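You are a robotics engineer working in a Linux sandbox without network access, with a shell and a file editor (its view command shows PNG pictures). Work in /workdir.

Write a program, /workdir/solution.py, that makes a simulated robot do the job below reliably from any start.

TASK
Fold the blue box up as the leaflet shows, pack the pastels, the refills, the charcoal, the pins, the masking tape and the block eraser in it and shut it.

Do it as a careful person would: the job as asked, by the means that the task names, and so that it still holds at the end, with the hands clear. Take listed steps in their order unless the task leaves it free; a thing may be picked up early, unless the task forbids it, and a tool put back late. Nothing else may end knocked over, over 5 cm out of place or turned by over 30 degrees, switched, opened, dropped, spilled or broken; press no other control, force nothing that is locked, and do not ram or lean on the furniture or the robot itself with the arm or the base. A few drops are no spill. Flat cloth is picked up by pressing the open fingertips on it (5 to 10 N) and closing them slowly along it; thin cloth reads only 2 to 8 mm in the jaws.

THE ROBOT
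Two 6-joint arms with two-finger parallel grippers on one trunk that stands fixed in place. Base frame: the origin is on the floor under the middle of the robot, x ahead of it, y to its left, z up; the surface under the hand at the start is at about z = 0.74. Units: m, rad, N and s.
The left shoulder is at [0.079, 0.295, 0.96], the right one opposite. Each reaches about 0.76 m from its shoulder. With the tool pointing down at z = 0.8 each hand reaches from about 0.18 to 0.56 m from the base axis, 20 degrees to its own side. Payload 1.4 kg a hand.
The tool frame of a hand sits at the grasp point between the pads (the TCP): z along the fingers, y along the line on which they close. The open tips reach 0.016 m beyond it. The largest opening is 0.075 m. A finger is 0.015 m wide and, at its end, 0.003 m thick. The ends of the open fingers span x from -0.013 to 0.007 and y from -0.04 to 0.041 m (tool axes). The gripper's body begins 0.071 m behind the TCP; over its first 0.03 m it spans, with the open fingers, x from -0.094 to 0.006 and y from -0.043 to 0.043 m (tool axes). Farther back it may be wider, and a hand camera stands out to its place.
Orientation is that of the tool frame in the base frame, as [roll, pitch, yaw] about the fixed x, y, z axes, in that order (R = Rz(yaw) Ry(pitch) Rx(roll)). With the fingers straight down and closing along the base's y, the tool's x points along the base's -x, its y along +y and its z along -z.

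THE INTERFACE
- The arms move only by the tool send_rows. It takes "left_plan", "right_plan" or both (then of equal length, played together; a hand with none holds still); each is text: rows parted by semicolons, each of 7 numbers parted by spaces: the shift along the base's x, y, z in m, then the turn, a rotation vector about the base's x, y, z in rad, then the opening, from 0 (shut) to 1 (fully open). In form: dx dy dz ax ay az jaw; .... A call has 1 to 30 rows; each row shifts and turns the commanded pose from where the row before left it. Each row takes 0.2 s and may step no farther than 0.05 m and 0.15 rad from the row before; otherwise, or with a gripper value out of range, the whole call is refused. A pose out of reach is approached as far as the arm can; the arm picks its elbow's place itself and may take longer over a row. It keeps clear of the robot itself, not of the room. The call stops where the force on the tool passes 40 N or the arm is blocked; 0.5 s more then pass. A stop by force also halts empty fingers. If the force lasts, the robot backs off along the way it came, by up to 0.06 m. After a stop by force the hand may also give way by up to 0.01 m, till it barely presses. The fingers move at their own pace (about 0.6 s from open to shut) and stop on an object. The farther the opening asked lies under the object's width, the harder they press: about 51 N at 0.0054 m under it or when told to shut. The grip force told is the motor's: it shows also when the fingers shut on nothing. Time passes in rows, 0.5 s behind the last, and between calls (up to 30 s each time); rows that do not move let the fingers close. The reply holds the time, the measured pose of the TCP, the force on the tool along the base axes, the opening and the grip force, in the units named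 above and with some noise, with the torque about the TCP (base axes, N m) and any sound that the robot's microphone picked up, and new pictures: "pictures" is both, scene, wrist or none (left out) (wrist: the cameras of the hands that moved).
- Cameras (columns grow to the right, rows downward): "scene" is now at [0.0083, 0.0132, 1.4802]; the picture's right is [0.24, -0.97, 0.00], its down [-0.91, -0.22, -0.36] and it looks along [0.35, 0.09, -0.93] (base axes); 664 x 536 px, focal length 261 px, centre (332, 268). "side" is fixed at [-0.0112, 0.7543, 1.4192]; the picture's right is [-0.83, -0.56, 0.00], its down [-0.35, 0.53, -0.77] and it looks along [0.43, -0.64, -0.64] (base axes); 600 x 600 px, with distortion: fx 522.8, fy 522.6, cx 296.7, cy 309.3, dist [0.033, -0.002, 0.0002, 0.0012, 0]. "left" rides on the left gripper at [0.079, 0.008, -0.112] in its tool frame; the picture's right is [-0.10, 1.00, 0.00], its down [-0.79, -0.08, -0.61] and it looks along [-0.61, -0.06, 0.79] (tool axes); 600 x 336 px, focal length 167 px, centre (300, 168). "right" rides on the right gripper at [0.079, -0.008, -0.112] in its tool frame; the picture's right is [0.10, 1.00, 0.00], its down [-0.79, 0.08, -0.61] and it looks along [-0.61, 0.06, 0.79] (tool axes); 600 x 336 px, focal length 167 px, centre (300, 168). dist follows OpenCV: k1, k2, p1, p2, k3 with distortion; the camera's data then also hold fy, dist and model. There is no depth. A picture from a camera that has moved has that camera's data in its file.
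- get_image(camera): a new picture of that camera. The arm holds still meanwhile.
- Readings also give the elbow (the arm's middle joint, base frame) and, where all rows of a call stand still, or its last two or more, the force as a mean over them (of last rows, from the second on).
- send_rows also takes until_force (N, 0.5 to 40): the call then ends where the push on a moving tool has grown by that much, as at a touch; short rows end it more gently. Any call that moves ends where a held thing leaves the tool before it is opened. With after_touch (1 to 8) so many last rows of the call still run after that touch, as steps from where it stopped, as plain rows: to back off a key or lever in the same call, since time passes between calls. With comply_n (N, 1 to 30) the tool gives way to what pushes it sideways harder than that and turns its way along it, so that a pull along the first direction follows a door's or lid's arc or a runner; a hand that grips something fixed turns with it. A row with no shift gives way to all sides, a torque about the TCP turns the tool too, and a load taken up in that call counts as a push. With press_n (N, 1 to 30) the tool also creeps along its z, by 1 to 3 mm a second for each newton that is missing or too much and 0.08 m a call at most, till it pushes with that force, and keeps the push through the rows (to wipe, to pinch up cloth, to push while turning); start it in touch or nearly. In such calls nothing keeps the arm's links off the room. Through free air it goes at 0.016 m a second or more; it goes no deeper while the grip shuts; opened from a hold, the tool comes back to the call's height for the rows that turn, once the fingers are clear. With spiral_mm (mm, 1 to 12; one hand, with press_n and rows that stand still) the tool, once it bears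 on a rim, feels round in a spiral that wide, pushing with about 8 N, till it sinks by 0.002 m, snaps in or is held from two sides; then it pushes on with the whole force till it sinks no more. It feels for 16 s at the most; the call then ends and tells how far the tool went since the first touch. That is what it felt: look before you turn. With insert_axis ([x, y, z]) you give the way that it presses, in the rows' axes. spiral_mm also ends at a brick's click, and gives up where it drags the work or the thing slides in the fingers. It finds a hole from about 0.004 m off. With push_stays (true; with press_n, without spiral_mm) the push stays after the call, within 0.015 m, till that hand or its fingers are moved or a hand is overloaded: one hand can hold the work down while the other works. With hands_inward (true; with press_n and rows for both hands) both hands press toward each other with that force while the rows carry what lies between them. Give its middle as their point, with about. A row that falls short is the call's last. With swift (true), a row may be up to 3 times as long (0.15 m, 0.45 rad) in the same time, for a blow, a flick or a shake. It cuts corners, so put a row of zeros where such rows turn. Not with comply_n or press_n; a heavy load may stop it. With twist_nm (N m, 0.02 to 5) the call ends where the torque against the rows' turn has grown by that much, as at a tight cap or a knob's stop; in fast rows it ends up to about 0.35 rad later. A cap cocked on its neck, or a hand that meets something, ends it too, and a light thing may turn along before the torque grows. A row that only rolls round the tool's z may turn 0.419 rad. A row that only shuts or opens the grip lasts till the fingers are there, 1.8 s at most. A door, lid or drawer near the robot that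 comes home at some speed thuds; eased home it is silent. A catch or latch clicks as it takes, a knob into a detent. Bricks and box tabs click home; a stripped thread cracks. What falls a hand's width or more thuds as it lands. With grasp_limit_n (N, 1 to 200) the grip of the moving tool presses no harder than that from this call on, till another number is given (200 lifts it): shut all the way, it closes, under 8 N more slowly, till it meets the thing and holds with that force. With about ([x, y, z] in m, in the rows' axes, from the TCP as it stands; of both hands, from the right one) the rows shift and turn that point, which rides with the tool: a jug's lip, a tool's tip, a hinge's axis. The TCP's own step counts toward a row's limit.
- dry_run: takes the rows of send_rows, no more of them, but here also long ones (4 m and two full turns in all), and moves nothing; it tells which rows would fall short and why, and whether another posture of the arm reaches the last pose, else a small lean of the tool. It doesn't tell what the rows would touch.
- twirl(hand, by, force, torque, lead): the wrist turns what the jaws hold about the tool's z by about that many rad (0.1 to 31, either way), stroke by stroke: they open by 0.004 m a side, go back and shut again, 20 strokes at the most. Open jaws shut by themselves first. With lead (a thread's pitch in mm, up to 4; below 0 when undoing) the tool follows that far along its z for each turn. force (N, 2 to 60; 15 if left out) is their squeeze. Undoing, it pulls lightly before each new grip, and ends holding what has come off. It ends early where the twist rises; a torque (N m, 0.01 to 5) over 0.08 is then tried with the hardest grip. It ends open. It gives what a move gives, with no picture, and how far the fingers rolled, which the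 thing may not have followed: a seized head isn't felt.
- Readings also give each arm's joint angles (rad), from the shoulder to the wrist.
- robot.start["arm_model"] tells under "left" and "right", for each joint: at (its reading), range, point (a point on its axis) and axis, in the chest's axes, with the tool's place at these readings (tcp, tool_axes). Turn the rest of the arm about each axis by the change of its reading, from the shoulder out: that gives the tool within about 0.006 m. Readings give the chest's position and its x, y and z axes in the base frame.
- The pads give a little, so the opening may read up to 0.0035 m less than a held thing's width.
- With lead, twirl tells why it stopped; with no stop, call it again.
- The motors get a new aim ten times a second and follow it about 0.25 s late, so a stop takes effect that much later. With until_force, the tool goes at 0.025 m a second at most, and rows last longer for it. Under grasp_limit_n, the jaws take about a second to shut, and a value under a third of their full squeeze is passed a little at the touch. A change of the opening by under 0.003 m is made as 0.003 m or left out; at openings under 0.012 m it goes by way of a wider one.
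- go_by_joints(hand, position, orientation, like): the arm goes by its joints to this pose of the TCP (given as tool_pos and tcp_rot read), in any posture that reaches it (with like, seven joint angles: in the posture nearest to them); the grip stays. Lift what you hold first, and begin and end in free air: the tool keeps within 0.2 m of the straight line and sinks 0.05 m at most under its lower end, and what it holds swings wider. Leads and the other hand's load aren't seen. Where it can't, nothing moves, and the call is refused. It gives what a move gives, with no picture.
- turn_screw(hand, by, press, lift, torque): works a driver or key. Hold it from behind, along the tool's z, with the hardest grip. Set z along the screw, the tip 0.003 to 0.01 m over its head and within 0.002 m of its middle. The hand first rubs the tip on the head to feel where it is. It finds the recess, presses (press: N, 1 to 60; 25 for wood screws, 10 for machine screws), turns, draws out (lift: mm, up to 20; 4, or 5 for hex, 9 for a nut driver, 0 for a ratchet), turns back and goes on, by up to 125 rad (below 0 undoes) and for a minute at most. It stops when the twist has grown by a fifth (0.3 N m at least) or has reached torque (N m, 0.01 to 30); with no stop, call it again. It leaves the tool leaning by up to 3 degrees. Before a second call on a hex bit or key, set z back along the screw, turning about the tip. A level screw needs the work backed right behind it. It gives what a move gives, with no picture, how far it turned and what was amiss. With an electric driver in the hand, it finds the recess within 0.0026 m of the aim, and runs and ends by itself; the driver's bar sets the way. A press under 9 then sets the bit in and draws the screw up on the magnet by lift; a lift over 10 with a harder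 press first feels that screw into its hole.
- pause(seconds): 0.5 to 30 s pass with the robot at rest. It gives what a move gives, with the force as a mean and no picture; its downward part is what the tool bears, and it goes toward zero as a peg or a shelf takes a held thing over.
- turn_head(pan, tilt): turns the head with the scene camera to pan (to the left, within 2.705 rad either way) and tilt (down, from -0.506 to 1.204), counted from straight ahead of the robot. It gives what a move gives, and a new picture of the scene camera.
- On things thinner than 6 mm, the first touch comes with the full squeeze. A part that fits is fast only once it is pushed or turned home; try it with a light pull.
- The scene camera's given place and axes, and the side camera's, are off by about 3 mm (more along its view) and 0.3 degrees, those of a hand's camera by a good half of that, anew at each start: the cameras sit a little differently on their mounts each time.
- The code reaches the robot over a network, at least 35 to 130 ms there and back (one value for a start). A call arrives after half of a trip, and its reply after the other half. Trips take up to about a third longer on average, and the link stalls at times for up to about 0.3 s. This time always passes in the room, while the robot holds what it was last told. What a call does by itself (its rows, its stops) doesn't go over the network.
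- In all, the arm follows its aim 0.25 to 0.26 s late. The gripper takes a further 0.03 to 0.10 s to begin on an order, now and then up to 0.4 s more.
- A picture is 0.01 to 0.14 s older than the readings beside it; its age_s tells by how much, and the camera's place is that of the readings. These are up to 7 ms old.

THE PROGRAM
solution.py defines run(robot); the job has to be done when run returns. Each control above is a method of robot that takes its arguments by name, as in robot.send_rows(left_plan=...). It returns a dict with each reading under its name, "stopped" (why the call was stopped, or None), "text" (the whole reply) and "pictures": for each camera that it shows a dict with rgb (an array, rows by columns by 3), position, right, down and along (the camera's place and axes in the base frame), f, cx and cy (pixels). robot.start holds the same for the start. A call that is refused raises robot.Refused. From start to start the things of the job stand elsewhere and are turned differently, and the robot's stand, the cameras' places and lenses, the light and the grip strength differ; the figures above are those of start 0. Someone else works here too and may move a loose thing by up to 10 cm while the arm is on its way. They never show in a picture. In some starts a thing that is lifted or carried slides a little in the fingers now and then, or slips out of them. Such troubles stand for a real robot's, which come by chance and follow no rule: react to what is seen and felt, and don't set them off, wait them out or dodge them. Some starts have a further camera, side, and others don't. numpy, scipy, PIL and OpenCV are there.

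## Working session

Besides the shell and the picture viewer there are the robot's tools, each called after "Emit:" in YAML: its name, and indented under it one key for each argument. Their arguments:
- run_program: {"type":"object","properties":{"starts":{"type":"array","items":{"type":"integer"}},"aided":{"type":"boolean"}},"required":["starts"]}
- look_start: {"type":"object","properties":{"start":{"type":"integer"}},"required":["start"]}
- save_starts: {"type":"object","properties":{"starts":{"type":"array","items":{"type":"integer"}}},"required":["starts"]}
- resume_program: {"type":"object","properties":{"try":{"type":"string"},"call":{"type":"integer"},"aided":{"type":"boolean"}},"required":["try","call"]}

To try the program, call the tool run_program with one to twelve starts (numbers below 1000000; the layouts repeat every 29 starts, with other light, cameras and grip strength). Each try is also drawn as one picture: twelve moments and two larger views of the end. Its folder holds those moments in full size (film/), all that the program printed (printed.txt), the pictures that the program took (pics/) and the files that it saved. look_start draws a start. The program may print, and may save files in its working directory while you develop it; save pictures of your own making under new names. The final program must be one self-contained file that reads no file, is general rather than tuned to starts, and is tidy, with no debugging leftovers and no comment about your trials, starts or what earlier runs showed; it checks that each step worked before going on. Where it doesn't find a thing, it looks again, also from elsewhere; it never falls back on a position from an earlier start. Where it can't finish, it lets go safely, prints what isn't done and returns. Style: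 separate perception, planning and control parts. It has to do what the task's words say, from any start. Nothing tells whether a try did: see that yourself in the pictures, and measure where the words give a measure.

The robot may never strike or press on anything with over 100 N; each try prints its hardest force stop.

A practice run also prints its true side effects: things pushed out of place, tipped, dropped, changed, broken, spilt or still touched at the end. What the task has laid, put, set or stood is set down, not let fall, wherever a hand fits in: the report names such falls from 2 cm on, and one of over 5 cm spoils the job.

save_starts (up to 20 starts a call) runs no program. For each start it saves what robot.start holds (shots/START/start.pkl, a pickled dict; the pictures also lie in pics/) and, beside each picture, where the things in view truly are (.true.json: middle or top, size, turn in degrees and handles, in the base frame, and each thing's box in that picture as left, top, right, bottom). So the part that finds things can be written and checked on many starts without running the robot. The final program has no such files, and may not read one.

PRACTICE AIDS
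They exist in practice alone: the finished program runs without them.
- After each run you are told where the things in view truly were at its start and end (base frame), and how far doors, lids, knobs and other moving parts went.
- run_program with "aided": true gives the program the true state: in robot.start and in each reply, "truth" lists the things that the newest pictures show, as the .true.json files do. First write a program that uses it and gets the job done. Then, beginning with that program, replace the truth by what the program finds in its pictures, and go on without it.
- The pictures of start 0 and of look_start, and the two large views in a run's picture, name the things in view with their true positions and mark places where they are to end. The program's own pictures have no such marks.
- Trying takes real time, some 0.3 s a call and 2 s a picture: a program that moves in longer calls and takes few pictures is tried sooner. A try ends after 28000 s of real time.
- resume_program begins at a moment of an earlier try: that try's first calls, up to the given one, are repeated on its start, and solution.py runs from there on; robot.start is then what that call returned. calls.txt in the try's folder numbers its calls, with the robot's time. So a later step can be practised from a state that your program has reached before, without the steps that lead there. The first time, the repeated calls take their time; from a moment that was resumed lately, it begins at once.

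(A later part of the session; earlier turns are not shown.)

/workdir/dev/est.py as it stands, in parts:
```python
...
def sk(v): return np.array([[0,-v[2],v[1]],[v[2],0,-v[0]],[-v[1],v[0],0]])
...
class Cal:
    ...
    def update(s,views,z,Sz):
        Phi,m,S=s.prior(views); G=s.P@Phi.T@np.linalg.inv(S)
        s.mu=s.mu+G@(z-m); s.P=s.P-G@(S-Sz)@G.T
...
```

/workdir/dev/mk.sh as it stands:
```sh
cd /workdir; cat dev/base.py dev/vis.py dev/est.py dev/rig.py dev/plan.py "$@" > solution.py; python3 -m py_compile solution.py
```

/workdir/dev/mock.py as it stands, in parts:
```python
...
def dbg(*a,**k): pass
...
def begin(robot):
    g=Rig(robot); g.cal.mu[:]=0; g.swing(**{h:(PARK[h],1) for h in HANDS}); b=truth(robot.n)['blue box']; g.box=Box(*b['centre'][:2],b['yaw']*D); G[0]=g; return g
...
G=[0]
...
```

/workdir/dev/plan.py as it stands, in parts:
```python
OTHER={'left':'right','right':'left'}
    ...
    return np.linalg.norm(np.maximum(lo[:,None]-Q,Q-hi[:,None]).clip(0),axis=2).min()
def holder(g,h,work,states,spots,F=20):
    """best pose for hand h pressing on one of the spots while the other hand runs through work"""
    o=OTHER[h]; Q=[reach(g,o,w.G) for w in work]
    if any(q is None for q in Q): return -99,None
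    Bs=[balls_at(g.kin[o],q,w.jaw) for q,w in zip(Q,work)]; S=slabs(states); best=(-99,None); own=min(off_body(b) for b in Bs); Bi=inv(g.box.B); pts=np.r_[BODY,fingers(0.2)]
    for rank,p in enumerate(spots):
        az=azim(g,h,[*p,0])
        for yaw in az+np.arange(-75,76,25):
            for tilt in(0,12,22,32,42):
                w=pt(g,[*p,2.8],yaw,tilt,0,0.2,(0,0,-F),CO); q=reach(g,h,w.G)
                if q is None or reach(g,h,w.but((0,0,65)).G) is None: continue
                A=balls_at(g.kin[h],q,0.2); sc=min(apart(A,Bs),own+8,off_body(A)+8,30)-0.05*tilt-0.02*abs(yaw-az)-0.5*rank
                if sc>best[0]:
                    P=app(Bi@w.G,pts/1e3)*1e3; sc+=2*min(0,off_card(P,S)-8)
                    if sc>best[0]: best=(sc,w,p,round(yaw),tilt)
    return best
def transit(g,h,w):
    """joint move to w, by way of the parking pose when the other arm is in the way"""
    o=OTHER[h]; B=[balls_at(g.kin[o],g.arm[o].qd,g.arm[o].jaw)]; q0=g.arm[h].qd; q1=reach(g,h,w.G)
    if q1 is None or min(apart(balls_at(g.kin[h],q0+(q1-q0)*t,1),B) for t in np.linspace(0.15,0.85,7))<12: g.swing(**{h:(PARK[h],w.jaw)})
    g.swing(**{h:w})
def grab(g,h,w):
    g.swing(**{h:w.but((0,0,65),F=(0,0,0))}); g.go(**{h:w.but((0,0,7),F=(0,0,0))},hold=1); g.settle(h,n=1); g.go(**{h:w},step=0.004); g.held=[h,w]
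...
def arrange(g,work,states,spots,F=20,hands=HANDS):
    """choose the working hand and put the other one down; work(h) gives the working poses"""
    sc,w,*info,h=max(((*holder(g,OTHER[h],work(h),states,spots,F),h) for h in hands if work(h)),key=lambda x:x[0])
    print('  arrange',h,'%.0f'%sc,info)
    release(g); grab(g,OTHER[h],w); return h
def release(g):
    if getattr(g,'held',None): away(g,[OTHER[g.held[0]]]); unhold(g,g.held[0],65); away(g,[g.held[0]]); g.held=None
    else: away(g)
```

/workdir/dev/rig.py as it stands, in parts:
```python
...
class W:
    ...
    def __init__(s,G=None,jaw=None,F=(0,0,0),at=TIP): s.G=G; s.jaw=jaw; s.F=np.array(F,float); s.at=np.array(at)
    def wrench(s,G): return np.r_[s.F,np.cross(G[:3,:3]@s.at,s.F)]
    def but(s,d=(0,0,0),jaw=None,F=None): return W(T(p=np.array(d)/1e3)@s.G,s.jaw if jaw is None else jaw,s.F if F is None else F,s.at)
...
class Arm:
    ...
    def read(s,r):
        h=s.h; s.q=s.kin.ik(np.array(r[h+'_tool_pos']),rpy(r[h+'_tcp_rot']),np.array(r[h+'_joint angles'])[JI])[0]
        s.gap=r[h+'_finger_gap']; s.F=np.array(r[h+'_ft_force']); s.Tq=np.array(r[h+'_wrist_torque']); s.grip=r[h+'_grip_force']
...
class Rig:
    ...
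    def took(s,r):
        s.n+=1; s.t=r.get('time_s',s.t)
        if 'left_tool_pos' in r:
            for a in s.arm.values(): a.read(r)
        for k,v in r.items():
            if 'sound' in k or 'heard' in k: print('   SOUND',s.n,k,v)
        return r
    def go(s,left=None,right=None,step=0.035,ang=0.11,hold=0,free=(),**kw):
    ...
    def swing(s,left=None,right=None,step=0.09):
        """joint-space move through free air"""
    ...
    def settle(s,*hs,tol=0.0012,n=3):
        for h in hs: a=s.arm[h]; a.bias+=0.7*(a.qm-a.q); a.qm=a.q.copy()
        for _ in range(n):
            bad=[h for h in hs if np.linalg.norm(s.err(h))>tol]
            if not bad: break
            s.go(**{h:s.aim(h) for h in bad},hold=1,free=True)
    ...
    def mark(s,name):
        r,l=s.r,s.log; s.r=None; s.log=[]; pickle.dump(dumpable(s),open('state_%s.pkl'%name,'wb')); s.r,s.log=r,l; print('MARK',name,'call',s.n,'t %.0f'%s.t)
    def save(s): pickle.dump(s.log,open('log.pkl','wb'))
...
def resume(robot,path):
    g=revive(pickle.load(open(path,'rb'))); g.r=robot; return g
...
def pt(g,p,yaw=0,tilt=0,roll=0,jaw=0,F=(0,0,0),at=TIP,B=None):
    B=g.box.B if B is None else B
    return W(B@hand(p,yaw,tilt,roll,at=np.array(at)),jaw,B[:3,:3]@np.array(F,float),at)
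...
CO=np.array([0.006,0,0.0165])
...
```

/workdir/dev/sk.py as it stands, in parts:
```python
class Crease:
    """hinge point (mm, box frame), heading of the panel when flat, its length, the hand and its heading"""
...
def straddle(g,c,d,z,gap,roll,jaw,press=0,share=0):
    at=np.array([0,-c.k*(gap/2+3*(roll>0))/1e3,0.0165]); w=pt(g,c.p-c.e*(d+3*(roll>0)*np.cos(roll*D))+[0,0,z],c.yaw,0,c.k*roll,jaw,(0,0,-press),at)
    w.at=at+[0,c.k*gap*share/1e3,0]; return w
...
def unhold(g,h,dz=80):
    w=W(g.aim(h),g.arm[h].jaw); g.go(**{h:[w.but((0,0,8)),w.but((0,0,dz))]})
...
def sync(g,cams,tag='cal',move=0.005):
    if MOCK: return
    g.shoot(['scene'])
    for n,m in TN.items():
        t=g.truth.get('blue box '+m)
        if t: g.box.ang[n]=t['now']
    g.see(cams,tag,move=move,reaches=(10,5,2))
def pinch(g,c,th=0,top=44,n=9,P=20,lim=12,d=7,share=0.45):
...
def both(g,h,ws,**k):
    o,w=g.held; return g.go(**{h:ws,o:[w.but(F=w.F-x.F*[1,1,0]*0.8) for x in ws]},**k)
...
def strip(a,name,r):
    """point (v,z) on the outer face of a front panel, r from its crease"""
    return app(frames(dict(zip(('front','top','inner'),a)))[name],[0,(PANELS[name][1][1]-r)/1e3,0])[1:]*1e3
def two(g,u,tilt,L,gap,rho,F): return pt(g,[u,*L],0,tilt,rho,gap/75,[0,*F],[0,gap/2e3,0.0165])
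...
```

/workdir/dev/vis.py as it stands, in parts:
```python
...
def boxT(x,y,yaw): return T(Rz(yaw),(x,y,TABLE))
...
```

Emit:
resume_program:
  try: "020_start5"
  call: 40
  aided: true

```text
start 5: the program ran to its end; ended at 101 s after 54 calls; force stops 0; side effects: none; picture: runs/035_start5/film.png
truly, at the start (base frame, m): blue box middle [0.441, -0.107, 0.741], turned 6.0 degrees; pastels middle [0.598, 0.316, 0.753], turned 93.0 degrees; blue box inside top [0.441, -0.105, 0.743], turned 6.0 degrees; refills middle [0.484, -0.518, 0.753], turned 32.0 degrees; charcoal middle [0.513, 0.318, 0.753], turned 83.0 degrees; pins middle [0.444, -0.443, 0.753], turned 22.0 degrees; masking tape middle [0.428, 0.32, 0.754], turned 92.0 degrees; block eraser middle [0.404, -0.368, 0.753], turned 31.0 degrees; cork pad middle [0.444, -0.443, 0.742], turned 28.0 degrees; felt pad middle [0.513, 0.318, 0.742], turned 89.0 degrees; square button middle [0.58, -0.585, 0.748], turned -90.0 degrees; rocker button middle [0.58, -0.53, 0.748], turned -90.0 degrees; blue box lid flap middle [0.413, 0.17, 0.741], turned to 0.0 degrees (shut 90.0, open 0.0); handset back shell middle [0.553, -0.74, 0.75], turned -90.0 degrees; big round button middle [0.63, -0.585, 0.748], turned -90.0 degrees; square button middle [0.63, -0.53, 0.748], turned -90.0 degrees
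truly, at the end (base frame, m): blue box middle [0.388, -0.105, 0.741], turned 0.0 degrees; pastels middle [0.598, 0.316, 0.753], turned 93.0 degrees; blue box inside top [0.388, -0.104, 0.743], turned 0.0 degrees; refills middle [0.484, -0.518, 0.753], turned 32.0 degrees; charcoal middle [0.513, 0.318, 0.753], turned 83.0 degrees; pins middle [0.444, -0.443, 0.753], turned 22.0 degrees; masking tape middle [0.428, 0.32, 0.754], turned 92.0 degrees; block eraser middle [0.404, -0.368, 0.753], turned 31.0 degrees; cork pad middle [0.444, -0.443, 0.742], turned 28.0 degrees; blue box inner wall middle [0.388, -0.183, 0.818], turned to 15.3 degrees (shut 90.0, open 0.0); blue box left front ear middle [0.268, -0.206, 0.742], turned to 0.2 degrees (shut 90.0, open 0.0); blue box wall top middle [0.388, -0.186, 0.792], turned to 1.5 degrees (shut 90.0, open 0.0); blue box front wall middle [0.388, -0.183, 0.765], turned to 82.1 degrees (shut 90.0, open 0.0); felt pad middle [0.513, 0.318, 0.742], turned 89.0 degrees; blue box lid flap middle [0.387, 0.173, 0.742], turned to 0.1 degrees (shut 90.0, open 0.0); rocker button middle [0.58, -0.53, 0.748], turned -90.0 degrees
truly, parts that move: blue box lid flap turns from 90 (shut) to 0 (open) degrees: 0 at the start, 0 to 0.1 on the way, 0.1 at the end; blue box front wall turns from 90 (shut) to 0 (open) degrees: 0 at the start, -0.1 to 142.2 on the way, 82.1 at the end; blue box lid turns from 90 (shut) to 0 (open) degrees: 0 at the start, -0.1 to 0 on the way, -0.1 at the end; blue box wall top turns from 90 (shut) to 0 (open) degrees: 0.2 at the start, -1.1 to 6.9 on the way, 1.5 at the end; blue box left lid wing turns from 90 (shut) to 0 (open) degrees: 0.1 at the start, 0.1 to 0.1 on the way, 0.1 at the end; blue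 box left front ear turns from 90 (shut) to 0 (open) degrees: 0.1 at the start, 0.1 to 0.2 on the way, 0.2 at the end; blue box inner wall turns from 90 (shut) to 0 (open) degrees: 0 at the start, 0 to 24.1 on the way, 15.3 at the end; blue box left side turns from 90 (shut) to 0 (open) degrees: 0.1 at the start, 0 to 0.1 on the way, 0.1 at the end
#49 pinch |r 1,-126,0.8 1,-174,-1.6 F-1,-1,19 g48.2/16 |box 387,-109,742 y0 t0 
#51 rolled |r -0,-127,2.7 -1,-151,24.3 F-3,-3,12 g32.2/0 |box 387,-107,742 y0 t0 wall_top=-1 inner_wall=13
#53 rest |box 387,-105,742 y0 t0 
MARK inner call 56 t 59
  arrange right 27 [(0, 35), -74, 42]
#67 roll7 |r -2,-50,87.7 1,-87,72.6 F-2,-1,1 g39.8/0 |box 387,-105,741 y0 t0 inner_wall=24 wall_top=7 front_wall=93
#70 roll8 |r -3,-40,70.2 -2,-85,61.1 F-4,-2,3 g45.9/0 |box 387,-105,741 y0 t0 inner_wall=22 wall_top=5 front_wall=110
#73 roll9 |r -4,-38,53.3 -4,-87,49.2 F-4,-1,2 g49.0/0 |box 387,-105,741 y0 t0 wall_top=4 inner_wall=19 front_wall=124
#76 roll10 |r -3,-36,39.8 -2,-80,37.4 F-2,0,5 g43.1/0 |box 387,-105,741 y0 t0 front_wall=138 inner_wall=16
#79 roll11 |r -1,-40,30.9 -1,-72,30.3 F-5,-3,12 g32.2/0 |box 387,-105,741 y0 t0 wall_top=2 front_wall=141
#82 roll12 |r -2,-41,27.8 -2,-61,26.2 F-3,-3,27 g20.2/0 |box 387,-105,741 y0 t0 front_wall=142
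#85 roll13 |r -3,-43,27.0 -3,-55,25.8 F-2,0,29 g12.3/1 |box 388,-105,741 y0 t0 
#88 roll14 |r -0,-57,20.0 F-1,-0,10 g0.0/40 |box 388,-105,741 y0 t0 front_wall=139
#91 end |box 388,-105,741 y0 t0 front_wall=100
MARK front call 94 t 101
```

```bash
cd /workdir && cat >> dev/sk.py <<'EOF'
def tuck(g,h='right',u=-8,tilt=10,stages=(2,3,4,5,6,7)):
    a0=np.array([g.box.ang[n] for n in('front','top','inner')])
    def on(a,r,rho,F,gap=None,out=0):
        L=strip(a,'inner',r); L=L+[-2.5*(sum(a)<150),0]; return two(g,u,tilt,L,(L[0]-strip(a,'front',44)[0]+out)/np.cos(rho*D) if gap is None else gap,rho,F)
    P=[on(a0,36,10,(0,0),50),on([62,12,82],36,6,(1,-3),out=6),on([70,15,98],36,3,(0,-5),out=3),on([75,20,108],36,0,(0,-6)),on([80,35,108],36,0,(0,-5)),on([85,52,108],35,0,(1,-3)),on([89,70,105],34,0,(2,0))]
    P.append(P[-1].but(jaw=0))
    arrange(g,lambda h:P,[{**g.box.ang,'front':90,'top':a,'inner':a} for a in(45,90)],[(u,v) for v in(35,50) for u in(0,-40,40)],23,[h])
    transit(g,h,P[0].but((0,-10,40))); g.go(**{h:P[0].but((0,-5,8))},hold=1); g.settle(h,n=1); i=0
    for j in stages:
        both(g,h,P[i:j+1],step=0.012,hold=4*(j==7)); dbg(g,'tuck%d'%j,[h],[h,'scene']); i=j+1
    both(g,h,[P[-1].but(F=(0,0,-18))],hold=3); dbg(g,'down',[h],[h,'scene'])
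    both(g,h,[P[-1].but(jaw=0.5,F=(0,0,0))]*2+[P[-1].but((0,0,70),jaw=0.5,F=(0,0,0))]); dbg(g,'end',[],[h,'scene'])
EOF
cat > dev/e26.py <<'EOF'
MOCK=globals().get('MOCK',False)
def run(robot):
    if MOCK: g=begin(robot); g.box.B=boxT(0.375,g.box.B[1,3],0); g.box.ang.update(near=83,far=83,near_fear=84,far_fear=84,near_bear=84,far_bear=84)
    else: g=resume(robot,'/workdir/runs/034_start5/state_front.pkl')
    try:
        g.box.ang.update(front=49,top=12,inner=66); tuck(g); release(g); g.mark('front')
    except Stop as e: print('Stop',str(e)[:80])
    finally: g.save()
EOF
python3 dev/mock.py dev/plan.py,dev/sk.py,dev/e26.py 5 && bash dev/mk.sh dev/sk.py dev/e26.py
```

```text
5 y-107 t33  
```

Emit:
resume_program:
  try: "034_start5"
  call: 277
  aided: true

```text
start 5: the program ran to its end; ended at 451 s after 35 calls; force stops 0; side effects: none; picture: runs/036_start5/film.png
truly, at the start (base frame, m): blue box middle [0.441, -0.107, 0.741], turned 6.0 degrees; pastels middle [0.598, 0.316, 0.753], turned 93.0 degrees; blue box inside top [0.441, -0.105, 0.743], turned 6.0 degrees; refills middle [0.484, -0.518, 0.753], turned 32.0 degrees; charcoal middle [0.513, 0.318, 0.753], turned 83.0 degrees; pins middle [0.444, -0.443, 0.753], turned 22.0 degrees; masking tape middle [0.428, 0.32, 0.754], turned 92.0 degrees; block eraser middle [0.404, -0.368, 0.753], turned 31.0 degrees; cork pad middle [0.444, -0.443, 0.742], turned 28.0 degrees; felt pad middle [0.513, 0.318, 0.742], turned 89.0 degrees; square button middle [0.58, -0.585, 0.748], turned -90.0 degrees; rocker button middle [0.58, -0.53, 0.748], turned -90.0 degrees; blue box lid flap middle [0.413, 0.17, 0.741], turned to 0.0 degrees (shut 90.0, open 0.0); handset back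 shell middle [0.553, -0.74, 0.75], turned -90.0 degrees; big round button middle [0.63, -0.585, 0.748], turned -90.0 degrees; square button middle [0.63, -0.53, 0.748], turned -90.0 degrees
truly, at the end (base frame, m): blue box middle [0.386, -0.092, 0.741], turned 0.0 degrees; pastels middle [0.598, 0.316, 0.753], turned 93.0 degrees; blue box inside top [0.386, -0.09, 0.743], turned 0.0 degrees; refills middle [0.484, -0.518, 0.753], turned 32.0 degrees; charcoal middle [0.513, 0.318, 0.753], turned 83.0 degrees; pins middle [0.444, -0.443, 0.753], turned 22.0 degrees; masking tape middle [0.428, 0.32, 0.754], turned 92.0 degrees; block eraser middle [0.404, -0.368, 0.753], turned 31.0 degrees; cork pad middle [0.444, -0.443, 0.742], turned 28.0 degrees; blue box wall top middle [0.385, -0.195, 0.782], turned to 29.0 degrees (shut 90.0, open 0.0); blue box inner wall middle [0.385, -0.175, 0.796], turned to 72.3 degrees (shut 90.0, open 0.0); blue box left front ear middle [0.315, -0.164, 0.768], turned to 84.5 degrees (shut 90.0, open 0.0); blue box front wall middle [0.385, -0.18, 0.76], turned to 51.7 degrees (shut 90.0, open 0.0); felt pad middle [0.513, 0.318, 0.742], turned 89.0 degrees; blue box lid flap middle [0.388, 0.187, 0.741], turned to 0.1 degrees (shut 90.0, open 0.0); blue box right front ear middle [0.455, -0.167, 0.768], turned to 82.0 degrees (shut 90.0, open 0.0)
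truly, parts that move: blue box lid flap turns from 90 (shut) to 0 (open) degrees: 0 at the start, 0 to 0.1 on the way, 0.1 at the end; blue box inner wall turns from 90 (shut) to 0 (open) degrees: 21.1 at the start, 21.1 to 127.3 on the way, 72.3 at the end; blue box wall top turns from 90 (shut) to 0 (open) degrees: -0.1 at the start, -0.1 to 58.2 on the way, 29 at the end; blue box front wall turns from 90 (shut) to 0 (open) degrees: 0.3 at the start, 0.2 to 90.7 on the way, 51.7 at the end; blue box right front ear turns from 90 (shut) to 0 (open) degrees: 78.5 at the start, 78.4 to 91 on the way, 82 at the end; blue box left front ear turns from 90 (shut) to 0 (open) degrees: 84.1 at the start, 84.1 to 91 on the way, 84.5 at the end; blue box right side turns from 90 (shut) to 0 (open) degrees: 83.5 at the start, 83.2 to 83.5 on the way, 83.2 at the end; blue box left side turns from 90 (shut) to 0 (open) degrees: 82.9 at the start, 82.9 to 83.2 on the way, 83.1 at the end
  arrange right 27 [(0, 35), -97, 42]
#288 tuck2 |r -9,-55,53.0 -8,-95,51.3 F-4,-2,6 g39.8/0 |box 385,-92,741 y-1 t0 inner_wall=93 wall_top=17 front_wall=72 left_front_ear=87 right_back_ear=83 left_back_ear=84 right_front_ear=87
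#291 tuck3 |r -9,-51,42.7 -8,-85,42.5 F-5,-2,5 g34.7/0 |box 385,-92,741 y-1 t0 wall_top=19 inner_wall=104 front_wall=80 left_front_ear=89 right_front_ear=89
#294 tuck4 |r -8,-51,32.0 -8,-81,31.9 F-1,0,5 g30.8/0 |box 385,-92,741 y-1 t0 wall_top=22 inner_wall=116 front_wall=86
#297 tuck5 |r -8,-54,26.0 -8,-76,25.8 F0,-1,7 g22.1/2 |box 385,-92,741 y-1 t0 inner_wall=126 wall_top=24 front_wall=90 left_front_ear=90 right_front_ear=90
#300 tuck6 |r -9,-58,24.9 -9,-74,24.8 F-6,-4,13 g15.7/20 |box 385,-92,741 y-1 t0 wall_top=35
#303 tuck7 |r -9,-65,23.1 -8,-73,23.1 F0,-1,10 g8.4/42 |box 385,-92,741 y-1 t0 wall_top=56 inner_wall=123
#306 down |r -11,-68,20.0 -11,-77,20.1 F-1,-1,27 g8.1/41 |box 385,-92,741 y-1 t0 wall_top=58 inner_wall=121
#309 end |box 386,-92,741 y0 t0 inner_wall=72 wall_top=29 front_wall=52 left_front_ear=84 right_side=83
MARK front call 312 t 451
```

```bash
cd /workdir && cat > dev/e27.py <<'EOF'
MOCK=globals().get('MOCK',False)
def run(robot):
    if MOCK: g=begin(robot); g.box.B=boxT(0.375,g.box.B[1,3],0); g.box.ang.update(near=83,far=83,near_fear=84,far_fear=84,near_bear=84,far_bear=84)
    else: g=resume(robot,'/workdir/runs/032_start5/state_ears.pkl')
    try:
        c=Crease('wall top',(-12,-121.2),-90,51.4,'right',0); g.swing(right=straddle(g,c,10,70,75,0,1))
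        for i in range(3):
            g.go(right=straddle(g,c,10,70,75,0,1)); sync(g,['right']); pinch(g,c,max(0,g.box.ang['top']+g.box.ang['inner']*0.87),lim=15)
            g.go(right=straddle(g,c,10,70,75,0,1)); sync(g,['right']); g.mark('top%d'%i)
    except Stop as e: print('Stop',str(e)[:80])
    finally: g.save()
EOF
python3 dev/mock.py dev/plan.py,dev/sk.py,dev/e27.py 5 && bash dev/mk.sh dev/sk.py dev/e27.py
```

```text
5 y-107 t39  
```

Emit:
resume_program:
  try: "032_start5"
  call: 217
  aided: true

```text
start 5: the program ran to its end; ended at 391 s after 46 calls; force stops 0; side effects: none; picture: runs/037_start5/film.png
truly, at the start (base frame, m): blue box middle [0.441, -0.107, 0.741], turned 6.0 degrees; pastels middle [0.598, 0.316, 0.753], turned 93.0 degrees; blue box inside top [0.441, -0.105, 0.743], turned 6.0 degrees; refills middle [0.484, -0.518, 0.753], turned 32.0 degrees; charcoal middle [0.513, 0.318, 0.753], turned 83.0 degrees; pins middle [0.444, -0.443, 0.753], turned 22.0 degrees; masking tape middle [0.428, 0.32, 0.754], turned 92.0 degrees; block eraser middle [0.404, -0.368, 0.753], turned 31.0 degrees; cork pad middle [0.444, -0.443, 0.742], turned 28.0 degrees; felt pad middle [0.513, 0.318, 0.742], turned 89.0 degrees; square button middle [0.58, -0.585, 0.748], turned -90.0 degrees; rocker button middle [0.58, -0.53, 0.748], turned -90.0 degrees; blue box lid flap middle [0.413, 0.17, 0.741], turned to 0.0 degrees (shut 90.0, open 0.0); handset back shell middle [0.553, -0.74, 0.75], turned -90.0 degrees; big round button middle [0.63, -0.585, 0.748], turned -90.0 degrees; square button middle [0.63, -0.53, 0.748], turned -90.0 degrees
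truly, at the end (base frame, m): blue box middle [0.4, -0.076, 0.741], turned -2.0 degrees; pastels middle [0.598, 0.316, 0.753], turned 93.0 degrees; blue box inside top [0.4, -0.074, 0.743], turned -2.0 degrees; refills middle [0.484, -0.518, 0.753], turned 32.0 degrees; charcoal middle [0.513, 0.318, 0.753], turned 83.0 degrees; pins middle [0.444, -0.443, 0.753], turned 22.0 degrees; masking tape middle [0.428, 0.32, 0.754], turned 92.0 degrees; block eraser middle [0.404, -0.368, 0.753], turned 31.0 degrees; blue box inner wall middle [0.394, -0.227, 0.745], turned to 9.3 degrees (shut 90.0, open 0.0); blue box wall top middle [0.395, -0.201, 0.742], turned to -0.3 degrees (shut 90.0, open 0.0); blue box front wall middle [0.396, -0.174, 0.742], turned to 0.1 degrees (shut 90.0, open 0.0); blue box left front ear middle [0.326, -0.147, 0.768], turned to 83.7 degrees (shut 90.0, open 0.0); blue box right front ear middle [0.468, -0.155, 0.768], turned to 78.5 degrees (shut 90.0, open 0.0); blue box left side middle [0.3, -0.072, 0.765], turned to 82.8 degrees (shut 90.0, open 0.0); blue box right side middle [0.499, -0.08, 0.765], turned to 83.5 degrees (shut 90.0, open 0.0); cork pad middle [0.444, -0.443, 0.742], turned 28.0 degrees
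truly, parts that move: blue box lid flap turns from 90 (shut) to 0 (open) degrees: 0 at the start, 0 to 0.1 on the way, 0.1 at the end; blue box inner wall turns from 90 (shut) to 0 (open) degrees: 0.5 at the start, -0.3 to 9.3 on the way, 9.3 at the end; blue box wall top turns from 90 (shut) to 0 (open) degrees: -0.4 at the start, -0.4 to 0.8 on the way, -0.3 at the end; blue box left front ear turns from 90 (shut) to 0 (open) degrees: 84.4 at the start, 83.7 to 84.4 on the way, 83.7 at the end; blue box front wall turns from 90 (shut) to 0 (open) degrees: -0.2 at the start, -0.2 to 0.2 on the way, 0.1 at the end; blue box right front ear turns from 90 (shut) to 0 (open) degrees: 78.3 at the start, 78.2 to 110 on the way, 78.5 at the end; blue box left side turns from 90 (shut) to 0 (open) degrees: 83.2 at the start, 82.8 to 83.2 on the way, 82.8 at the end; blue box right side turns from 90 (shut) to 0 (open) degrees: 83.4 at the start, 83.4 to 92 on the way, 83.5 at the end
#225 pinch |r -9,-117,0.6 -9,-175,-1.3 F-1,-4,18 g58.2/14 |box 372,-108,742 y-1 t0 left_front_ear=84 right_front_ear=78 left_side=83 right_side=83
#227 rolled |r -10,-118,7.9 -12,-136,24.1 F2,1,6 g24.4/0 |box 381,-99,742 y-1 t0 right_front_ear=87 right_side=92 left_back_ear=84
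#229 rest |box 381,-99,742 y-1 t0 right_front_ear=78 right_side=84
MARK top0 call 232 t 362
#241 pinch |r -9,-119,0.4 -9,-175,-1.4 F4,-2,15 g56.8/13 |box 381,-101,742 y-1 t0 
#243 rolled |r -10,-119,7.4 -11,-135,21.5 F-0,2,12 g21.3/0 |box 392,-90,742 y-2 t0 right_front_ear=82 right_side=92
#245 rest |box 393,-89,742 y-2 t0 right_front_ear=78 right_side=84
MARK top1 call 248 t 377
#256 pinch |r -11,-121,0.2 -11,-176,-1.7 F5,-1,15 g54.9/9 |box 393,-92,742 y-2 t0 
#258 rolled |r -10,-123,2.0 -12,-143,19.4 F-6,-4,7 g26.3/0 |box 398,-83,741 y-2 t0 inner_wall=9 right_front_ear=108 right_side=87
#260 rest |box 400,-76,741 y-2 t0 right_front_ear=78 right_side=84
MARK top2 call 263 t 391
```

```bash
cd /workdir && sed -i 's#032_start5/state_ears.pkl#020_start5/state_canon.pkl#; s/(-12,-121.2)/(0,-121.2)/; s/g.swing(right=straddle/g.swing(left=PARK["left"],right=straddle/' dev/e27.py && bash dev/mk.sh dev/sk.py dev/e27.py
```

```text
(no output)
```

Emit:
resume_program:
  try: "020_start5"
  call: 40
  aided: true

```text
start 5: the program ran to its end; ended at 89 s after 49 calls; force stops 0; side effects: none; picture: runs/038_start5/film.png
truly, at the start (base frame, m): blue box middle [0.441, -0.107, 0.741], turned 6.0 degrees; pastels middle [0.598, 0.316, 0.753], turned 93.0 degrees; blue box inside top [0.441, -0.105, 0.743], turned 6.0 degrees; refills middle [0.484, -0.518, 0.753], turned 32.0 degrees; charcoal middle [0.513, 0.318, 0.753], turned 83.0 degrees; pins middle [0.444, -0.443, 0.753], turned 22.0 degrees; masking tape middle [0.428, 0.32, 0.754], turned 92.0 degrees; block eraser middle [0.404, -0.368, 0.753], turned 31.0 degrees; cork pad middle [0.444, -0.443, 0.742], turned 28.0 degrees; felt pad middle [0.513, 0.318, 0.742], turned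 89.0 degrees; square button middle [0.58, -0.585, 0.748], turned -90.0 degrees; rocker button middle [0.58, -0.53, 0.748], turned -90.0 degrees; blue box lid flap middle [0.413, 0.17, 0.741], turned to 0.0 degrees (shut 90.0, open 0.0); handset back shell middle [0.553, -0.74, 0.75], turned -90.0 degrees; big round button middle [0.63, -0.585, 0.748], turned -90.0 degrees; square button middle [0.63, -0.53, 0.748], turned -90.0 degrees
truly, at the end (base frame, m): blue box middle [0.389, -0.085, 0.742], turned 0.0 degrees; pastels middle [0.598, 0.316, 0.753], turned 93.0 degrees; blue box inside top [0.389, -0.083, 0.743], turned 0.0 degrees; refills middle [0.484, -0.518, 0.753], turned 32.0 degrees; charcoal middle [0.513, 0.318, 0.753], turned 83.0 degrees; pins middle [0.444, -0.443, 0.753], turned 22.0 degrees; masking tape middle [0.428, 0.32, 0.754], turned 92.0 degrees; block eraser middle [0.404, -0.368, 0.753], turned 31.0 degrees; blue box inner wall middle [0.39, -0.234, 0.751], turned to 25.6 degrees (shut 90.0, open 0.0); blue box wall top middle [0.39, -0.21, 0.742], turned to -0.4 degrees (shut 90.0, open 0.0); blue box front wall middle [0.39, -0.183, 0.742], turned to -0.0 degrees (shut 90.0, open 0.0); blue box left front ear middle [0.27, -0.186, 0.742], turned to 0.3 degrees (shut 90.0, open 0.0); blue box right front ear middle [0.51, -0.184, 0.742], turned to 0.2 degrees (shut 90.0, open 0.0); blue box left side middle [0.269, -0.086, 0.742], turned to 0.1 degrees (shut 90.0, open 0.0); blue box right side middle [0.51, -0.085, 0.742], turned to 0.1 degrees (shut 90.0, open 0.0); cork pad middle [0.444, -0.443, 0.742], turned 28.0 degrees
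truly, parts that move: blue box lid flap turns from 90 (shut) to 0 (open) degrees: 0 at the start, 0 to 0.1 on the way, 0.1 at the end; blue box front wall turns from 90 (shut) to 0 (open) degrees: 0 at the start, -0.1 to 0 on the way, -0 at the end; blue box lid turns from 90 (shut) to 0 (open) degrees: 0 at the start, 0 to 0 on the way, 0 at the end; blue box wall top turns from 90 (shut) to 0 (open) degrees: 0.2 at the start, -0.7 to 11 on the way, -0.4 at the end; blue box left lid wing turns from 90 (shut) to 0 (open) degrees: 0.1 at the start, 0.1 to 0.1 on the way, 0.1 at the end; blue box left front ear turns from 90 (shut) to 0 (open) degrees: 0.1 at the start, 0.1 to 0.3 on the way, 0.3 at the end; blue box inner wall turns from 90 (shut) to 0 (open) degrees: 0 at the start, 0 to 58.8 on the way, 25.6 at the end; blue box left side turns from 90 (shut) to 0 (open) degrees: 0.1 at the start, 0.1 to 0.1 on the way, 0.1 at the end
#50 pinch |r -2,-119,0.4 -2,-174,-1.6 F-0,-3,21 g54.9/12 |box 387,-109,742 y0 t0 
#52 rolled |r -1,-122,4.5 -1,-152,31.8 F-2,-6,9 g40.3/10 |box 388,-103,741 y0 t0 inner_wall=36 wall_top=11
#54 rest |box 388,-101,742 y0 t0 inner_wall=12 wall_top=-0
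MARK top0 call 57 t 59
#66 pinch |r -0,-118,0.3 -0,-175,-2.0 F-2,-2,18 g56.8/13 |box 388,-104,741 y0 t0 
#68 rolled |r 0,-121,3.3 0,-151,30.9 F-1,-5,11 g40.9/9 |box 389,-95,742 y0 t0 inner_wall=47 wall_top=10
#70 rest |box 389,-93,742 y0 t0 inner_wall=19 wall_top=-1
MARK top1 call 73 t 74
#82 pinch |r -1,-118,0.7 -1,-173,-1.5 F1,-2,16 g54.9/12 |box 389,-96,742 y0 t0 wall_top=0
#84 rolled |r -0,-120,3.5 -1,-149,29.9 F-1,-4,11 g38.9/10 |box 390,-87,742 y0 t0 inner_wall=59 wall_top=8
#86 rest |box 389,-85,742 y0 t0 inner_wall=26 wall_top=-0
MARK top2 call 89 t 88
```

```bash
cd /workdir && python3 - <<'EOF'
s=open('/workdir/dev/plan.py').read()
s=s.replace("w=pt(g,[*p,2.8],yaw,tilt,0,0.2,(0,0,-F),CO)","w=pt(g,[*p,2.8][:3],yaw,tilt,0,jaw,(0,0,-F),CO)").replace("def holder(g,h,work,states,spots,F=20):","def holder(g,h,work,states,spots,F=20,jaw=0.2):")
open('/workdir/dev/plan.py','w').write(s)
s=open('/workdir/dev/sk.py').read()
a=s.index("    both(g,h,[P[-1].but(F=(0,0,-18))]"); b=s.index("    both(g,h,[P[-1].but(jaw=0.5,F=(0,0,0))]*2",a)
s=s[:a]+"""    o=OTHER[h]; g.go(**{h:P[-1].but((0,-1,0),jaw=0.3)}); g.arm[h].jaw=10.5/75; g.go(**{h:P[-1].but((0,-1,0),jaw=10.5/75)},hold=3); unhold(g,o,65); dbg(g,'guide',[h],[h])
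    sc,w,*info=holder(g,o,[P[-1]],[{}],[(70,-67.5,54),(-70,-67.5,54)],10); print(sc,info); grab(g,o,w)
    for F,z in((20,1),(28,2),(35,3)):
        g.go(**{o:w.but((0,0,-z),F=(0,0,-F))},hold=12); dbg(g,'press%d'%F,[o],[h,o])
    g.held=[o,w.but(F=(0,0,-5))]; g.go(**{o:g.held[1]})
"""+s[b:]
open('/workdir/dev/sk.py','w').write(s)
s=open('/workdir/dev/e26.py').read()
s=s.replace("034_start5","036_start5").replace("front=49,top=12,inner=66); tuck(g)","front=52,top=29,inner=72); tuck(g,u=-50,tilt=20,stages=(2,4,5,6,7))")
open('/workdir/dev/e28.py','w').write(s)
EOF
V=1 python3 dev/mock.py dev/plan.py,dev/sk.py,dev/e28.py 5 && bash dev/mk.sh dev/sk.py dev/e28.py
```

```text
  arrange right 28 [(0, 50), 1, 0]Traceback (most recent call last):
  File "/workdir/dev/mock.py", line 45, in <module>
    try: run(r)
         ~~~^^^
  File "EXP", line 200, in run
  File "EXP", line 189, in tuck
  File "EXP", line 32, in holder
    for h in rows: a=s.arm[h]; a.q=a.qd.copy(); a.gap=a.jaw*0.075; a.tr=[]
           ^^^^^^^^^^^^^^^^
  File "<string>", line 154, in azim
  File "<string>", line 23, in app
ValueError: matmul: Input operand 1 has a mismatch in its core dimension 0, with gufunc signature (n?,k),(k,m?)->(n?,m?) (size 3 is different from 4)
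```

```bash
cd /workdir && sed -i 's/az=azim(g,h,\[\*p,0\])/az=azim(g,h,[*p,0][:3])/' dev/plan.py && V=1 python3 dev/mock.py dev/plan.py,dev/sk.py,dev/e28.py 5 && bash dev/mk.sh dev/sk.py dev/e28.py
```

```text
  arrange right 28 [(0, 50), 1, 0]
11.857720776253311 [(70, -67.5, 54), -76, 42]
5 y-107 t51 unhold:88 arms 17; grab:48 arms 8; both:120 arms 14 
```

Emit:
resume_program:
  try: "036_start5"
  call: 312
  aided: true

```text
start 5: the program ran to its end; ended at 470 s after 12 calls; force stops 1, the hardest at 46 N; side effects: postbox is still touched; postbox front is still touched; postbox inner is still touched; picture: runs/039_start5/film.png
truly, at the start (base frame, m): blue box middle [0.441, -0.107, 0.741], turned 6.0 degrees; pastels middle [0.598, 0.316, 0.753], turned 93.0 degrees; blue box inside top [0.441, -0.105, 0.743], turned 6.0 degrees; refills middle [0.484, -0.518, 0.753], turned 32.0 degrees; charcoal middle [0.513, 0.318, 0.753], turned 83.0 degrees; pins middle [0.444, -0.443, 0.753], turned 22.0 degrees; masking tape middle [0.428, 0.32, 0.754], turned 92.0 degrees; block eraser middle [0.404, -0.368, 0.753], turned 31.0 degrees; cork pad middle [0.444, -0.443, 0.742], turned 28.0 degrees; felt pad middle [0.513, 0.318, 0.742], turned 89.0 degrees; square button middle [0.58, -0.585, 0.748], turned -90.0 degrees; rocker button middle [0.58, -0.53, 0.748], turned -90.0 degrees; blue box lid flap middle [0.413, 0.17, 0.741], turned to 0.0 degrees (shut 90.0, open 0.0); handset back shell middle [0.553, -0.74, 0.75], turned -90.0 degrees; big round button middle [0.63, -0.585, 0.748], turned -90.0 degrees; square button middle [0.63, -0.53, 0.748], turned -90.0 degrees
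truly, at the end (base frame, m): blue box middle [0.386, -0.092, 0.741], turned 0.0 degrees; pastels middle [0.598, 0.316, 0.753], turned 93.0 degrees; blue box inside top [0.386, -0.09, 0.743], turned 0.0 degrees; refills middle [0.484, -0.518, 0.753], turned 32.0 degrees; charcoal middle [0.513, 0.318, 0.753], turned 83.0 degrees; pins middle [0.444, -0.443, 0.753], turned 22.0 degrees; masking tape middle [0.428, 0.32, 0.754], turned 92.0 degrees; block eraser middle [0.404, -0.368, 0.753], turned 31.0 degrees; blue box left front ear middle [0.318, -0.159, 0.764], turned to 95.0 degrees (shut 90.0, open 0.0); blue box wall top middle [0.385, -0.176, 0.791], turned to 25.5 degrees (shut 90.0, open 0.0); blue box inner wall middle [0.385, -0.154, 0.785], turned to 100.0 degrees (shut 90.0, open 0.0); blue box back wall middle [0.386, 0.006, 0.742], turned to 0.3 degrees (shut 90.0, open 0.0); blue box front wall middle [0.385, -0.171, 0.765], turned to 76.7 degrees (shut 90.0, open 0.0); blue box right back ear middle [0.456, -0.018, 0.764], turned to 83.4 degrees (shut 90.0, open 0.0); blue box left back ear middle [0.317, -0.017, 0.764], turned to 83.8 degrees (shut 90.0, open 0.0); blue box left side middle [0.29, -0.091, 0.765], turned to 92.0 degrees (shut 90.0, open 0.0)
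truly, parts that move: blue box lid flap turns from 90 (shut) to 0 (open) degrees: 0 at the start, 0 to 0.1 on the way, 0.1 at the end; blue box inner wall turns from 90 (shut) to 0 (open) degrees: 66.3 at the start, 66.3 to 127.3 on the way, 100 at the end; blue box wall top turns from 90 (shut) to 0 (open) degrees: 12.1 at the start, 12.1 to 58.2 on the way, 25.5 at the end; blue box left front ear turns from 90 (shut) to 0 (open) degrees: 84.5 at the start, 84.5 to 95 on the way, 95 at the end; blue box front wall turns from 90 (shut) to 0 (open) degrees: 49.3 at the start, 49.3 to 90.7 on the way, 76.7 at the end; blue box right front ear turns from 90 (shut) to 0 (open) degrees: 81.4 at the start, 81.4 to 90 on the way, 82 at the end; blue box right back ear turns from 90 (shut) to 0 (open) degrees: 83.4 at the start, 83.4 to 83.4 on the way, 83.4 at the end; blue box back wall turns from 90 (shut) to 0 (open) degrees: 0.3 at the start, 0.3 to 0.5 on the way, 0.3 at the end
  arrange right 28 [(0, 35), 3, 0]
#323 tuck2 |r -53,-55,52.2 -52,-94,50.3 F1,-0,4 g39.2/0 |box 386,-92,741 y0 t0 left_front_ear=88 inner_wall=85 wall_top=32 front_wall=66 right_back_ear=83 left_back_ear=84 left_side=87
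   STOP 324 stopped in row 2 (right hand): the force on the tool passed its limit at 46 N (the reading []
Stop stopped in row 2 (right hand): the force on the tool passed its limit at 46 N (t
```

```bash
cd /workdir && python3 - <<'EOF'
s=open('/workdir/dev/rig.py').read()
s=s.replace("def wrench(s,G): return np.r_[s.F,np.cross(G[:3,:3]@s.at,s.F)]","M=np.zeros(3)\n    def wrench(s,G): return np.r_[s.F,np.cross(G[:3,:3]@s.at,s.F)+s.M]")
open('/workdir/dev/rig.py','w').write(s)
EOF
cat >> dev/sk.py <<'EOF'
def crack(g,h='right',u=-12,lap=1.5,path=((70,15),(60,40),(48,70),(35,105))):
    def A(f,t,jaw=0,up=0,M=0):
        Th=(f+t)*D; p=np.array([-74.1-47.1*np.cos(f*D),1.4+47.1*np.sin(f*D)])+(lap+up)*np.array([-np.cos(Th),np.sin(Th)])
        w=pt(g,[u,*p],0,0,90-f-t,jaw); w.M=g.box.B[:3,0]*-M; return w
    f0,t0=g.box.ang['front'],g.box.ang['top']; P=[A(f0,t0,0.4,60),A(f0,t0,0.4)]+[A(*x,M=0.35) for x in path]
    arrange(g,lambda h:P,[g.box.ang],[(u,v) for v in(50,100) for u in(0,-40,40)],23,[h])
    transit(g,h,P[0]); g.go(**{h:A(f0,t0,0.4,8)},hold=1); g.settle(h,n=1); g.go(**{h:P[1]},hold=1); g.settle(h,n=2,tol=0.0006)
    g.arm[h].jaw=0; g.go(**{h:A(f0,t0)},hold=4,grasp_limit_n=200); dbg(g,'grip',[h],[h]); last=(f0,t0)
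    for x in path:
        g.go(**{h:[A(*y,M=0.35*min(1,y[1]/15)) for y in np.linspace(last,x,6)[1:]]},hold=2); dbg(g,'crack%d'%x[1],[h],[h,'scene']); last=x
    if not MOCK: g.took(g.r.pause(seconds=4))
    g.go(**{h:[A(*y,M=0.1) for y in np.linspace(last,(38,62),5)[1:]]}); g.arm[h].jaw=0.4; g.go(**{h:[A(38,62,0.4)]*3+[A(38,62,0.4,60)]}); dbg(g,'end',[],[h,'scene'])
EOF
cat > dev/e29.py <<'EOF'
MOCK=globals().get('MOCK',False)
def run(robot):
    if MOCK: g=begin(robot); g.box.B=boxT(0.375,g.box.B[1,3],0)
    else: g=resume(robot,'/workdir/runs/035_start5/state_front.pkl')
    try:
        g.box.ang.update(front=82,top=1.5,inner=15); crack(g); release(g); g.mark('crack')
        if MOCK: g.box.ang.update(front=38,top=60,inner=0)
        sync(g,['scene'],move=0.002)
    except Stop as e: print('Stop',str(e)[:80])
    finally: g.save()
EOF
V=1 python3 dev/mock.py dev/plan.py,dev/sk.py,dev/e29.py 5 && bash dev/mk.sh dev/sk.py dev/e29.py
```

```text
  arrange right 26 [(-40, 100), -48, 32]
5 y-107 t37  
```

Emit:
resume_program:
  try: "035_start5"
  call: 94
  aided: true

```text
start 5: the program ran to its end; ended at 148 s after 35 calls; force stops 0; side effects: none; picture: runs/040_start5/film.png
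truly, at the start (base frame, m): blue box middle [0.441, -0.107, 0.741], turned 6.0 degrees; pastels middle [0.598, 0.316, 0.753], turned 93.0 degrees; blue box inside top [0.441, -0.105, 0.743], turned 6.0 degrees; refills middle [0.484, -0.518, 0.753], turned 32.0 degrees; charcoal middle [0.513, 0.318, 0.753], turned 83.0 degrees; pins middle [0.444, -0.443, 0.753], turned 22.0 degrees; masking tape middle [0.428, 0.32, 0.754], turned 92.0 degrees; block eraser middle [0.404, -0.368, 0.753], turned 31.0 degrees; cork pad middle [0.444, -0.443, 0.742], turned 28.0 degrees; felt pad middle [0.513, 0.318, 0.742], turned 89.0 degrees; square button middle [0.58, -0.585, 0.748], turned -90.0 degrees; rocker button middle [0.58, -0.53, 0.748], turned -90.0 degrees; blue box lid flap middle [0.413, 0.17, 0.741], turned to 0.0 degrees (shut 90.0, open 0.0); handset back shell middle [0.553, -0.74, 0.75], turned -90.0 degrees; big round button middle [0.63, -0.585, 0.748], turned -90.0 degrees; square button middle [0.63, -0.53, 0.748], turned -90.0 degrees
truly, at the end (base frame, m): blue box middle [0.387, -0.105, 0.742], turned 0.0 degrees; pastels middle [0.598, 0.316, 0.753], turned 93.0 degrees; blue box inside top [0.387, -0.104, 0.743], turned 0.0 degrees; refills middle [0.484, -0.518, 0.753], turned 32.0 degrees; charcoal middle [0.513, 0.318, 0.753], turned 83.0 degrees; pins middle [0.444, -0.443, 0.753], turned 22.0 degrees; masking tape middle [0.428, 0.32, 0.754], turned 92.0 degrees; block eraser middle [0.404, -0.368, 0.753], turned 31.0 degrees; cork pad middle [0.444, -0.443, 0.742], turned 28.0 degrees; blue box inner wall middle [0.388, -0.191, 0.809], turned to 17.6 degrees (shut 90.0, open 0.0); blue box left front ear middle [0.268, -0.206, 0.742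], turned to 0.1 degrees (shut 90.0, open 0.0); blue box wall top middle [0.388, -0.203, 0.785], turned to 42.0 degrees (shut 90.0, open 0.0); blue box front wall middle [0.388, -0.192, 0.762], turned to 59.0 degrees (shut 90.0, open 0.0); felt pad middle [0.513, 0.318, 0.742], turned 89.0 degrees; blue box lid flap middle [0.386, 0.173, 0.742], turned to 0.1 degrees (shut 90.0, open 0.0); rocker button middle [0.58, -0.53, 0.748], turned -90.0 degrees
truly, parts that move: blue box lid flap turns from 90 (shut) to 0 (open) degrees: 0 at the start, 0 to 0.1 on the way, 0.1 at the end; blue box front wall turns from 90 (shut) to 0 (open) degrees: 0 at the start, -0.1 to 142.2 on the way, 59 at the end; blue box lid turns from 90 (shut) to 0 (open) degrees: 0 at the start, -0.1 to 0.5 on the way, 0 at the end; blue box wall top turns from 90 (shut) to 0 (open) degrees: 0.2 at the start, -1.1 to 91 on the way, 42 at the end; blue box left lid wing turns from 90 (shut) to 0 (open) degrees: 0.1 at the start, 0.1 to 0.2 on the way, 0.2 at the end; blue box left front ear turns from 90 (shut) to 0 (open) degrees: 0.1 at the start, 0.1 to 0.2 on the way, 0.1 at the end; blue box inner wall turns from 90 (shut) to 0 (open) degrees: 0 at the start, 0 to 27.1 on the way, 17.6 at the end; blue box left side turns from 90 (shut) to 0 (open) degrees: 0.1 at the start, 0 to 0.1 on the way, 0.1 at the end
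  arrange right 26 [(-40, 100), -47, 32]
#107 grip |r -15,-82,49.1 -15,-84,48.9 F-10,-2,2 g2.2/56 |box 388,-105,741 y0 t0 inner_wall=6 front_wall=79
#110 crack15 |r -15,-90,47.3 -15,-92,47.1 F-3,-0,4 g2.2/56 |box 388,-106,741 y0 t0 wall_top=8 front_wall=72
#113 crack40 |r -15,-93,45.9 -15,-95,46.3 F-2,-0,7 g2.5/56 |box 388,-106,741 y0 t0 inner_wall=12 wall_top=21 front_wall=68
#116 crack70 |r -16,-104,40.1 -16,-106,41.3 F-4,-1,4 g2.5/56 |box 388,-106,741 y0 t0 wall_top=56 front_wall=52
#119 crack105 |r -16,-110,32.5 -16,-112,34.4 F-5,-3,4 g2.5/56 |box 388,-106,741 y0 t0 wall_top=91 front_wall=39
#124 end |box 388,-106,741 y0 t0 inner_wall=18 wall_top=42 front_wall=58
MARK crack call 127 t 148
```

```bash
cd /workdir && python3 - <<'EOF'
s=open('/workdir/dev/sk.py').read()
a=s.index("    o=OTHER[h]; g.go(**{h:P[-1].but((0,-1,0)"); b=s.index("    both(g,h,[P[-1].but(jaw=0.5,F=(0,0,0))]*2",a)
s=s[:a]+s[b:]
a=s.index("    P=[on(a0,36,10,(0,0),50)"); b=s.index("    P.append(P[-1].but(jaw=0))",a)
s=s[:a]+"    P=[on(a0,36,15,(0,0),50),on([76,55,22],36,10,(1,-3),50),on([86,70,28],36,5,(0,-5),out=6),on([89,85,35],36,0,(0,-6),out=2),on([90,92,48],35,0,(0,-5)),on([90,92,63],34,0,(1,-2)),on([90,88,80],33,0,(2,0))]\n"+s[b:]
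open('/workdir/dev/sk.py','w').write(s)
s=open('/workdir/dev/e26.py').read()
s=s.replace("034_start5/state_front","040_start5/state_crack").replace("front=49,top=12,inner=66); tuck(g)","front=59,top=42,inner=18); tuck(g,stages=(1,2,3,4,5,6,7))")
open('/workdir/dev/e28.py','w').write(s)
EOF
V=1 python3 dev/mock.py dev/plan.py,dev/sk.py,dev/e28.py 5 && bash dev/mk.sh dev/sk.py dev/e28.py
```

```text
  arrange right 26 [(0, 50), -74, 42]
5 y-107 t31  
```

Emit:
resume_program:
  try: "040_start5"
  call: 127
  aided: true

```text
start 5: the program ran to its end; ended at 170 s after 21 calls; force stops 0; side effects: postbox is still touched; postbox front is still touched; postbox inner is still touched; picture: runs/041_start5/film.png
truly, at the start (base frame, m): blue box middle [0.441, -0.107, 0.741], turned 6.0 degrees; pastels middle [0.598, 0.316, 0.753], turned 93.0 degrees; blue box inside top [0.441, -0.105, 0.743], turned 6.0 degrees; refills middle [0.484, -0.518, 0.753], turned 32.0 degrees; charcoal middle [0.513, 0.318, 0.753], turned 83.0 degrees; pins middle [0.444, -0.443, 0.753], turned 22.0 degrees; masking tape middle [0.428, 0.32, 0.754], turned 92.0 degrees; block eraser middle [0.404, -0.368, 0.753], turned 31.0 degrees; cork pad middle [0.444, -0.443, 0.742], turned 28.0 degrees; felt pad middle [0.513, 0.318, 0.742], turned 89.0 degrees; square button middle [0.58, -0.585, 0.748], turned -90.0 degrees; rocker button middle [0.58, -0.53, 0.748], turned -90.0 degrees; blue box lid flap middle [0.413, 0.17, 0.741], turned to 0.0 degrees (shut 90.0, open 0.0); handset back shell middle [0.553, -0.74, 0.75], turned -90.0 degrees; big round button middle [0.63, -0.585, 0.748], turned -90.0 degrees; square button middle [0.63, -0.53, 0.748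], turned -90.0 degrees
truly, at the end (base frame, m): blue box middle [0.388, -0.106, 0.741], turned 0.0 degrees; pastels middle [0.598, 0.316, 0.753], turned 93.0 degrees; blue box inside top [0.388, -0.104, 0.743], turned 0.0 degrees; refills middle [0.484, -0.518, 0.753], turned 32.0 degrees; charcoal middle [0.513, 0.318, 0.753], turned 83.0 degrees; pins middle [0.444, -0.443, 0.753], turned 22.0 degrees; masking tape middle [0.428, 0.32, 0.754], turned 92.0 degrees; block eraser middle [0.404, -0.368, 0.753], turned 31.0 degrees; blue box wall top middle [0.388, -0.176, 0.787], turned to 116.7 degrees (shut 90.0, open 0.0); blue box inner wall middle [0.388, -0.162, 0.765], turned to 32.7 degrees (shut 90.0, open 0.0); blue box front wall middle [0.388, -0.18, 0.765], turned to 90.9 degrees (shut 90.0, open 0.0); blue box back wall middle [0.387, -0.008, 0.742], turned to 0.2 degrees (shut 90.0, open 0.0); blue box left side middle [0.268, -0.106, 0.742], turned to 0.2 degrees (shut 90.0, open 0.0); blue box left back ear middle [0.267, -0.009, 0.742], turned to 0.7 degrees (shut 90.0, open 0.0); blue box left front ear middle [0.268, -0.206, 0.742], turned to 0.2 degrees (shut 90.0, open 0.0); blue box right front ear middle [0.508, -0.205, 0.742], turned to 0.1 degrees (shut 90.0, open 0.0)
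truly, parts that move: blue box lid flap turns from 90 (shut) to 0 (open) degrees: 0 at the start, 0 to 0.1 on the way, 0.1 at the end; blue box inner wall turns from 90 (shut) to 0 (open) degrees: 15.3 at the start, 6.3 to 42.4 on the way, 32.7 at the end; blue box left front ear turns from 90 (shut) to 0 (open) degrees: 0.2 at the start, 0.1 to 0.2 on the way, 0.2 at the end; blue box wall top turns from 90 (shut) to 0 (open) degrees: 1.5 at the start, 0 to 116.7 on the way, 116.7 at the end; blue box front wall turns from 90 (shut) to 0 (open) degrees: 82.1 at the start, 37.7 to 105.1 on the way, 90.9 at the end; blue box back wall turns from 90 (shut) to 0 (open) degrees: 0 at the start, -0.1 to 0.2 on the way, 0.2 at the end; blue box left back ear turns from 90 (shut) to 0 (open) degrees: 0.3 at the start, 0.3 to 0.7 on the way, 0.7 at the end; blue box lid turns from 90 (shut) to 0 (open) degrees: -0.1 at the start, -0.2 to 0.5 on the way, -0.2 at the end
  arrange right 27 [(-40, 35), -53, 42]
#138 tuck1 |r -6,-49,68.9 -4,-98,60.2 F-5,-3,2 g49.8/0 |box 388,-106,741 y0 t0 inner_wall=23 wall_top=52 front_wall=80
#141 tuck2 |r -5,-37,48.3 -4,-87,44.2 F-3,-0,3 g49.8/0 |box 388,-106,741 y0 t0 wall_top=68 inner_wall=31 front_wall=90
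#144 tuck3 |r -5,-34,32.0 -5,-76,31.7 F-4,-1,4 g42.0/1 |box 388,-106,741 y0 t0 wall_top=79 inner_wall=36 front_wall=98
#147 tuck4 |r -5,-42,21.2 -5,-72,20.7 F3,3,8 g30.2/3 |box 388,-106,741 y0 t0 wall_top=92 inner_wall=42 front_wall=105
   STOP 148 stopped in row 1 (right hand): the held thing left the tool; the commanded pose is now the []
Stop stopped in row 1 (right hand): the held thing left the tool; the commanded pose
```

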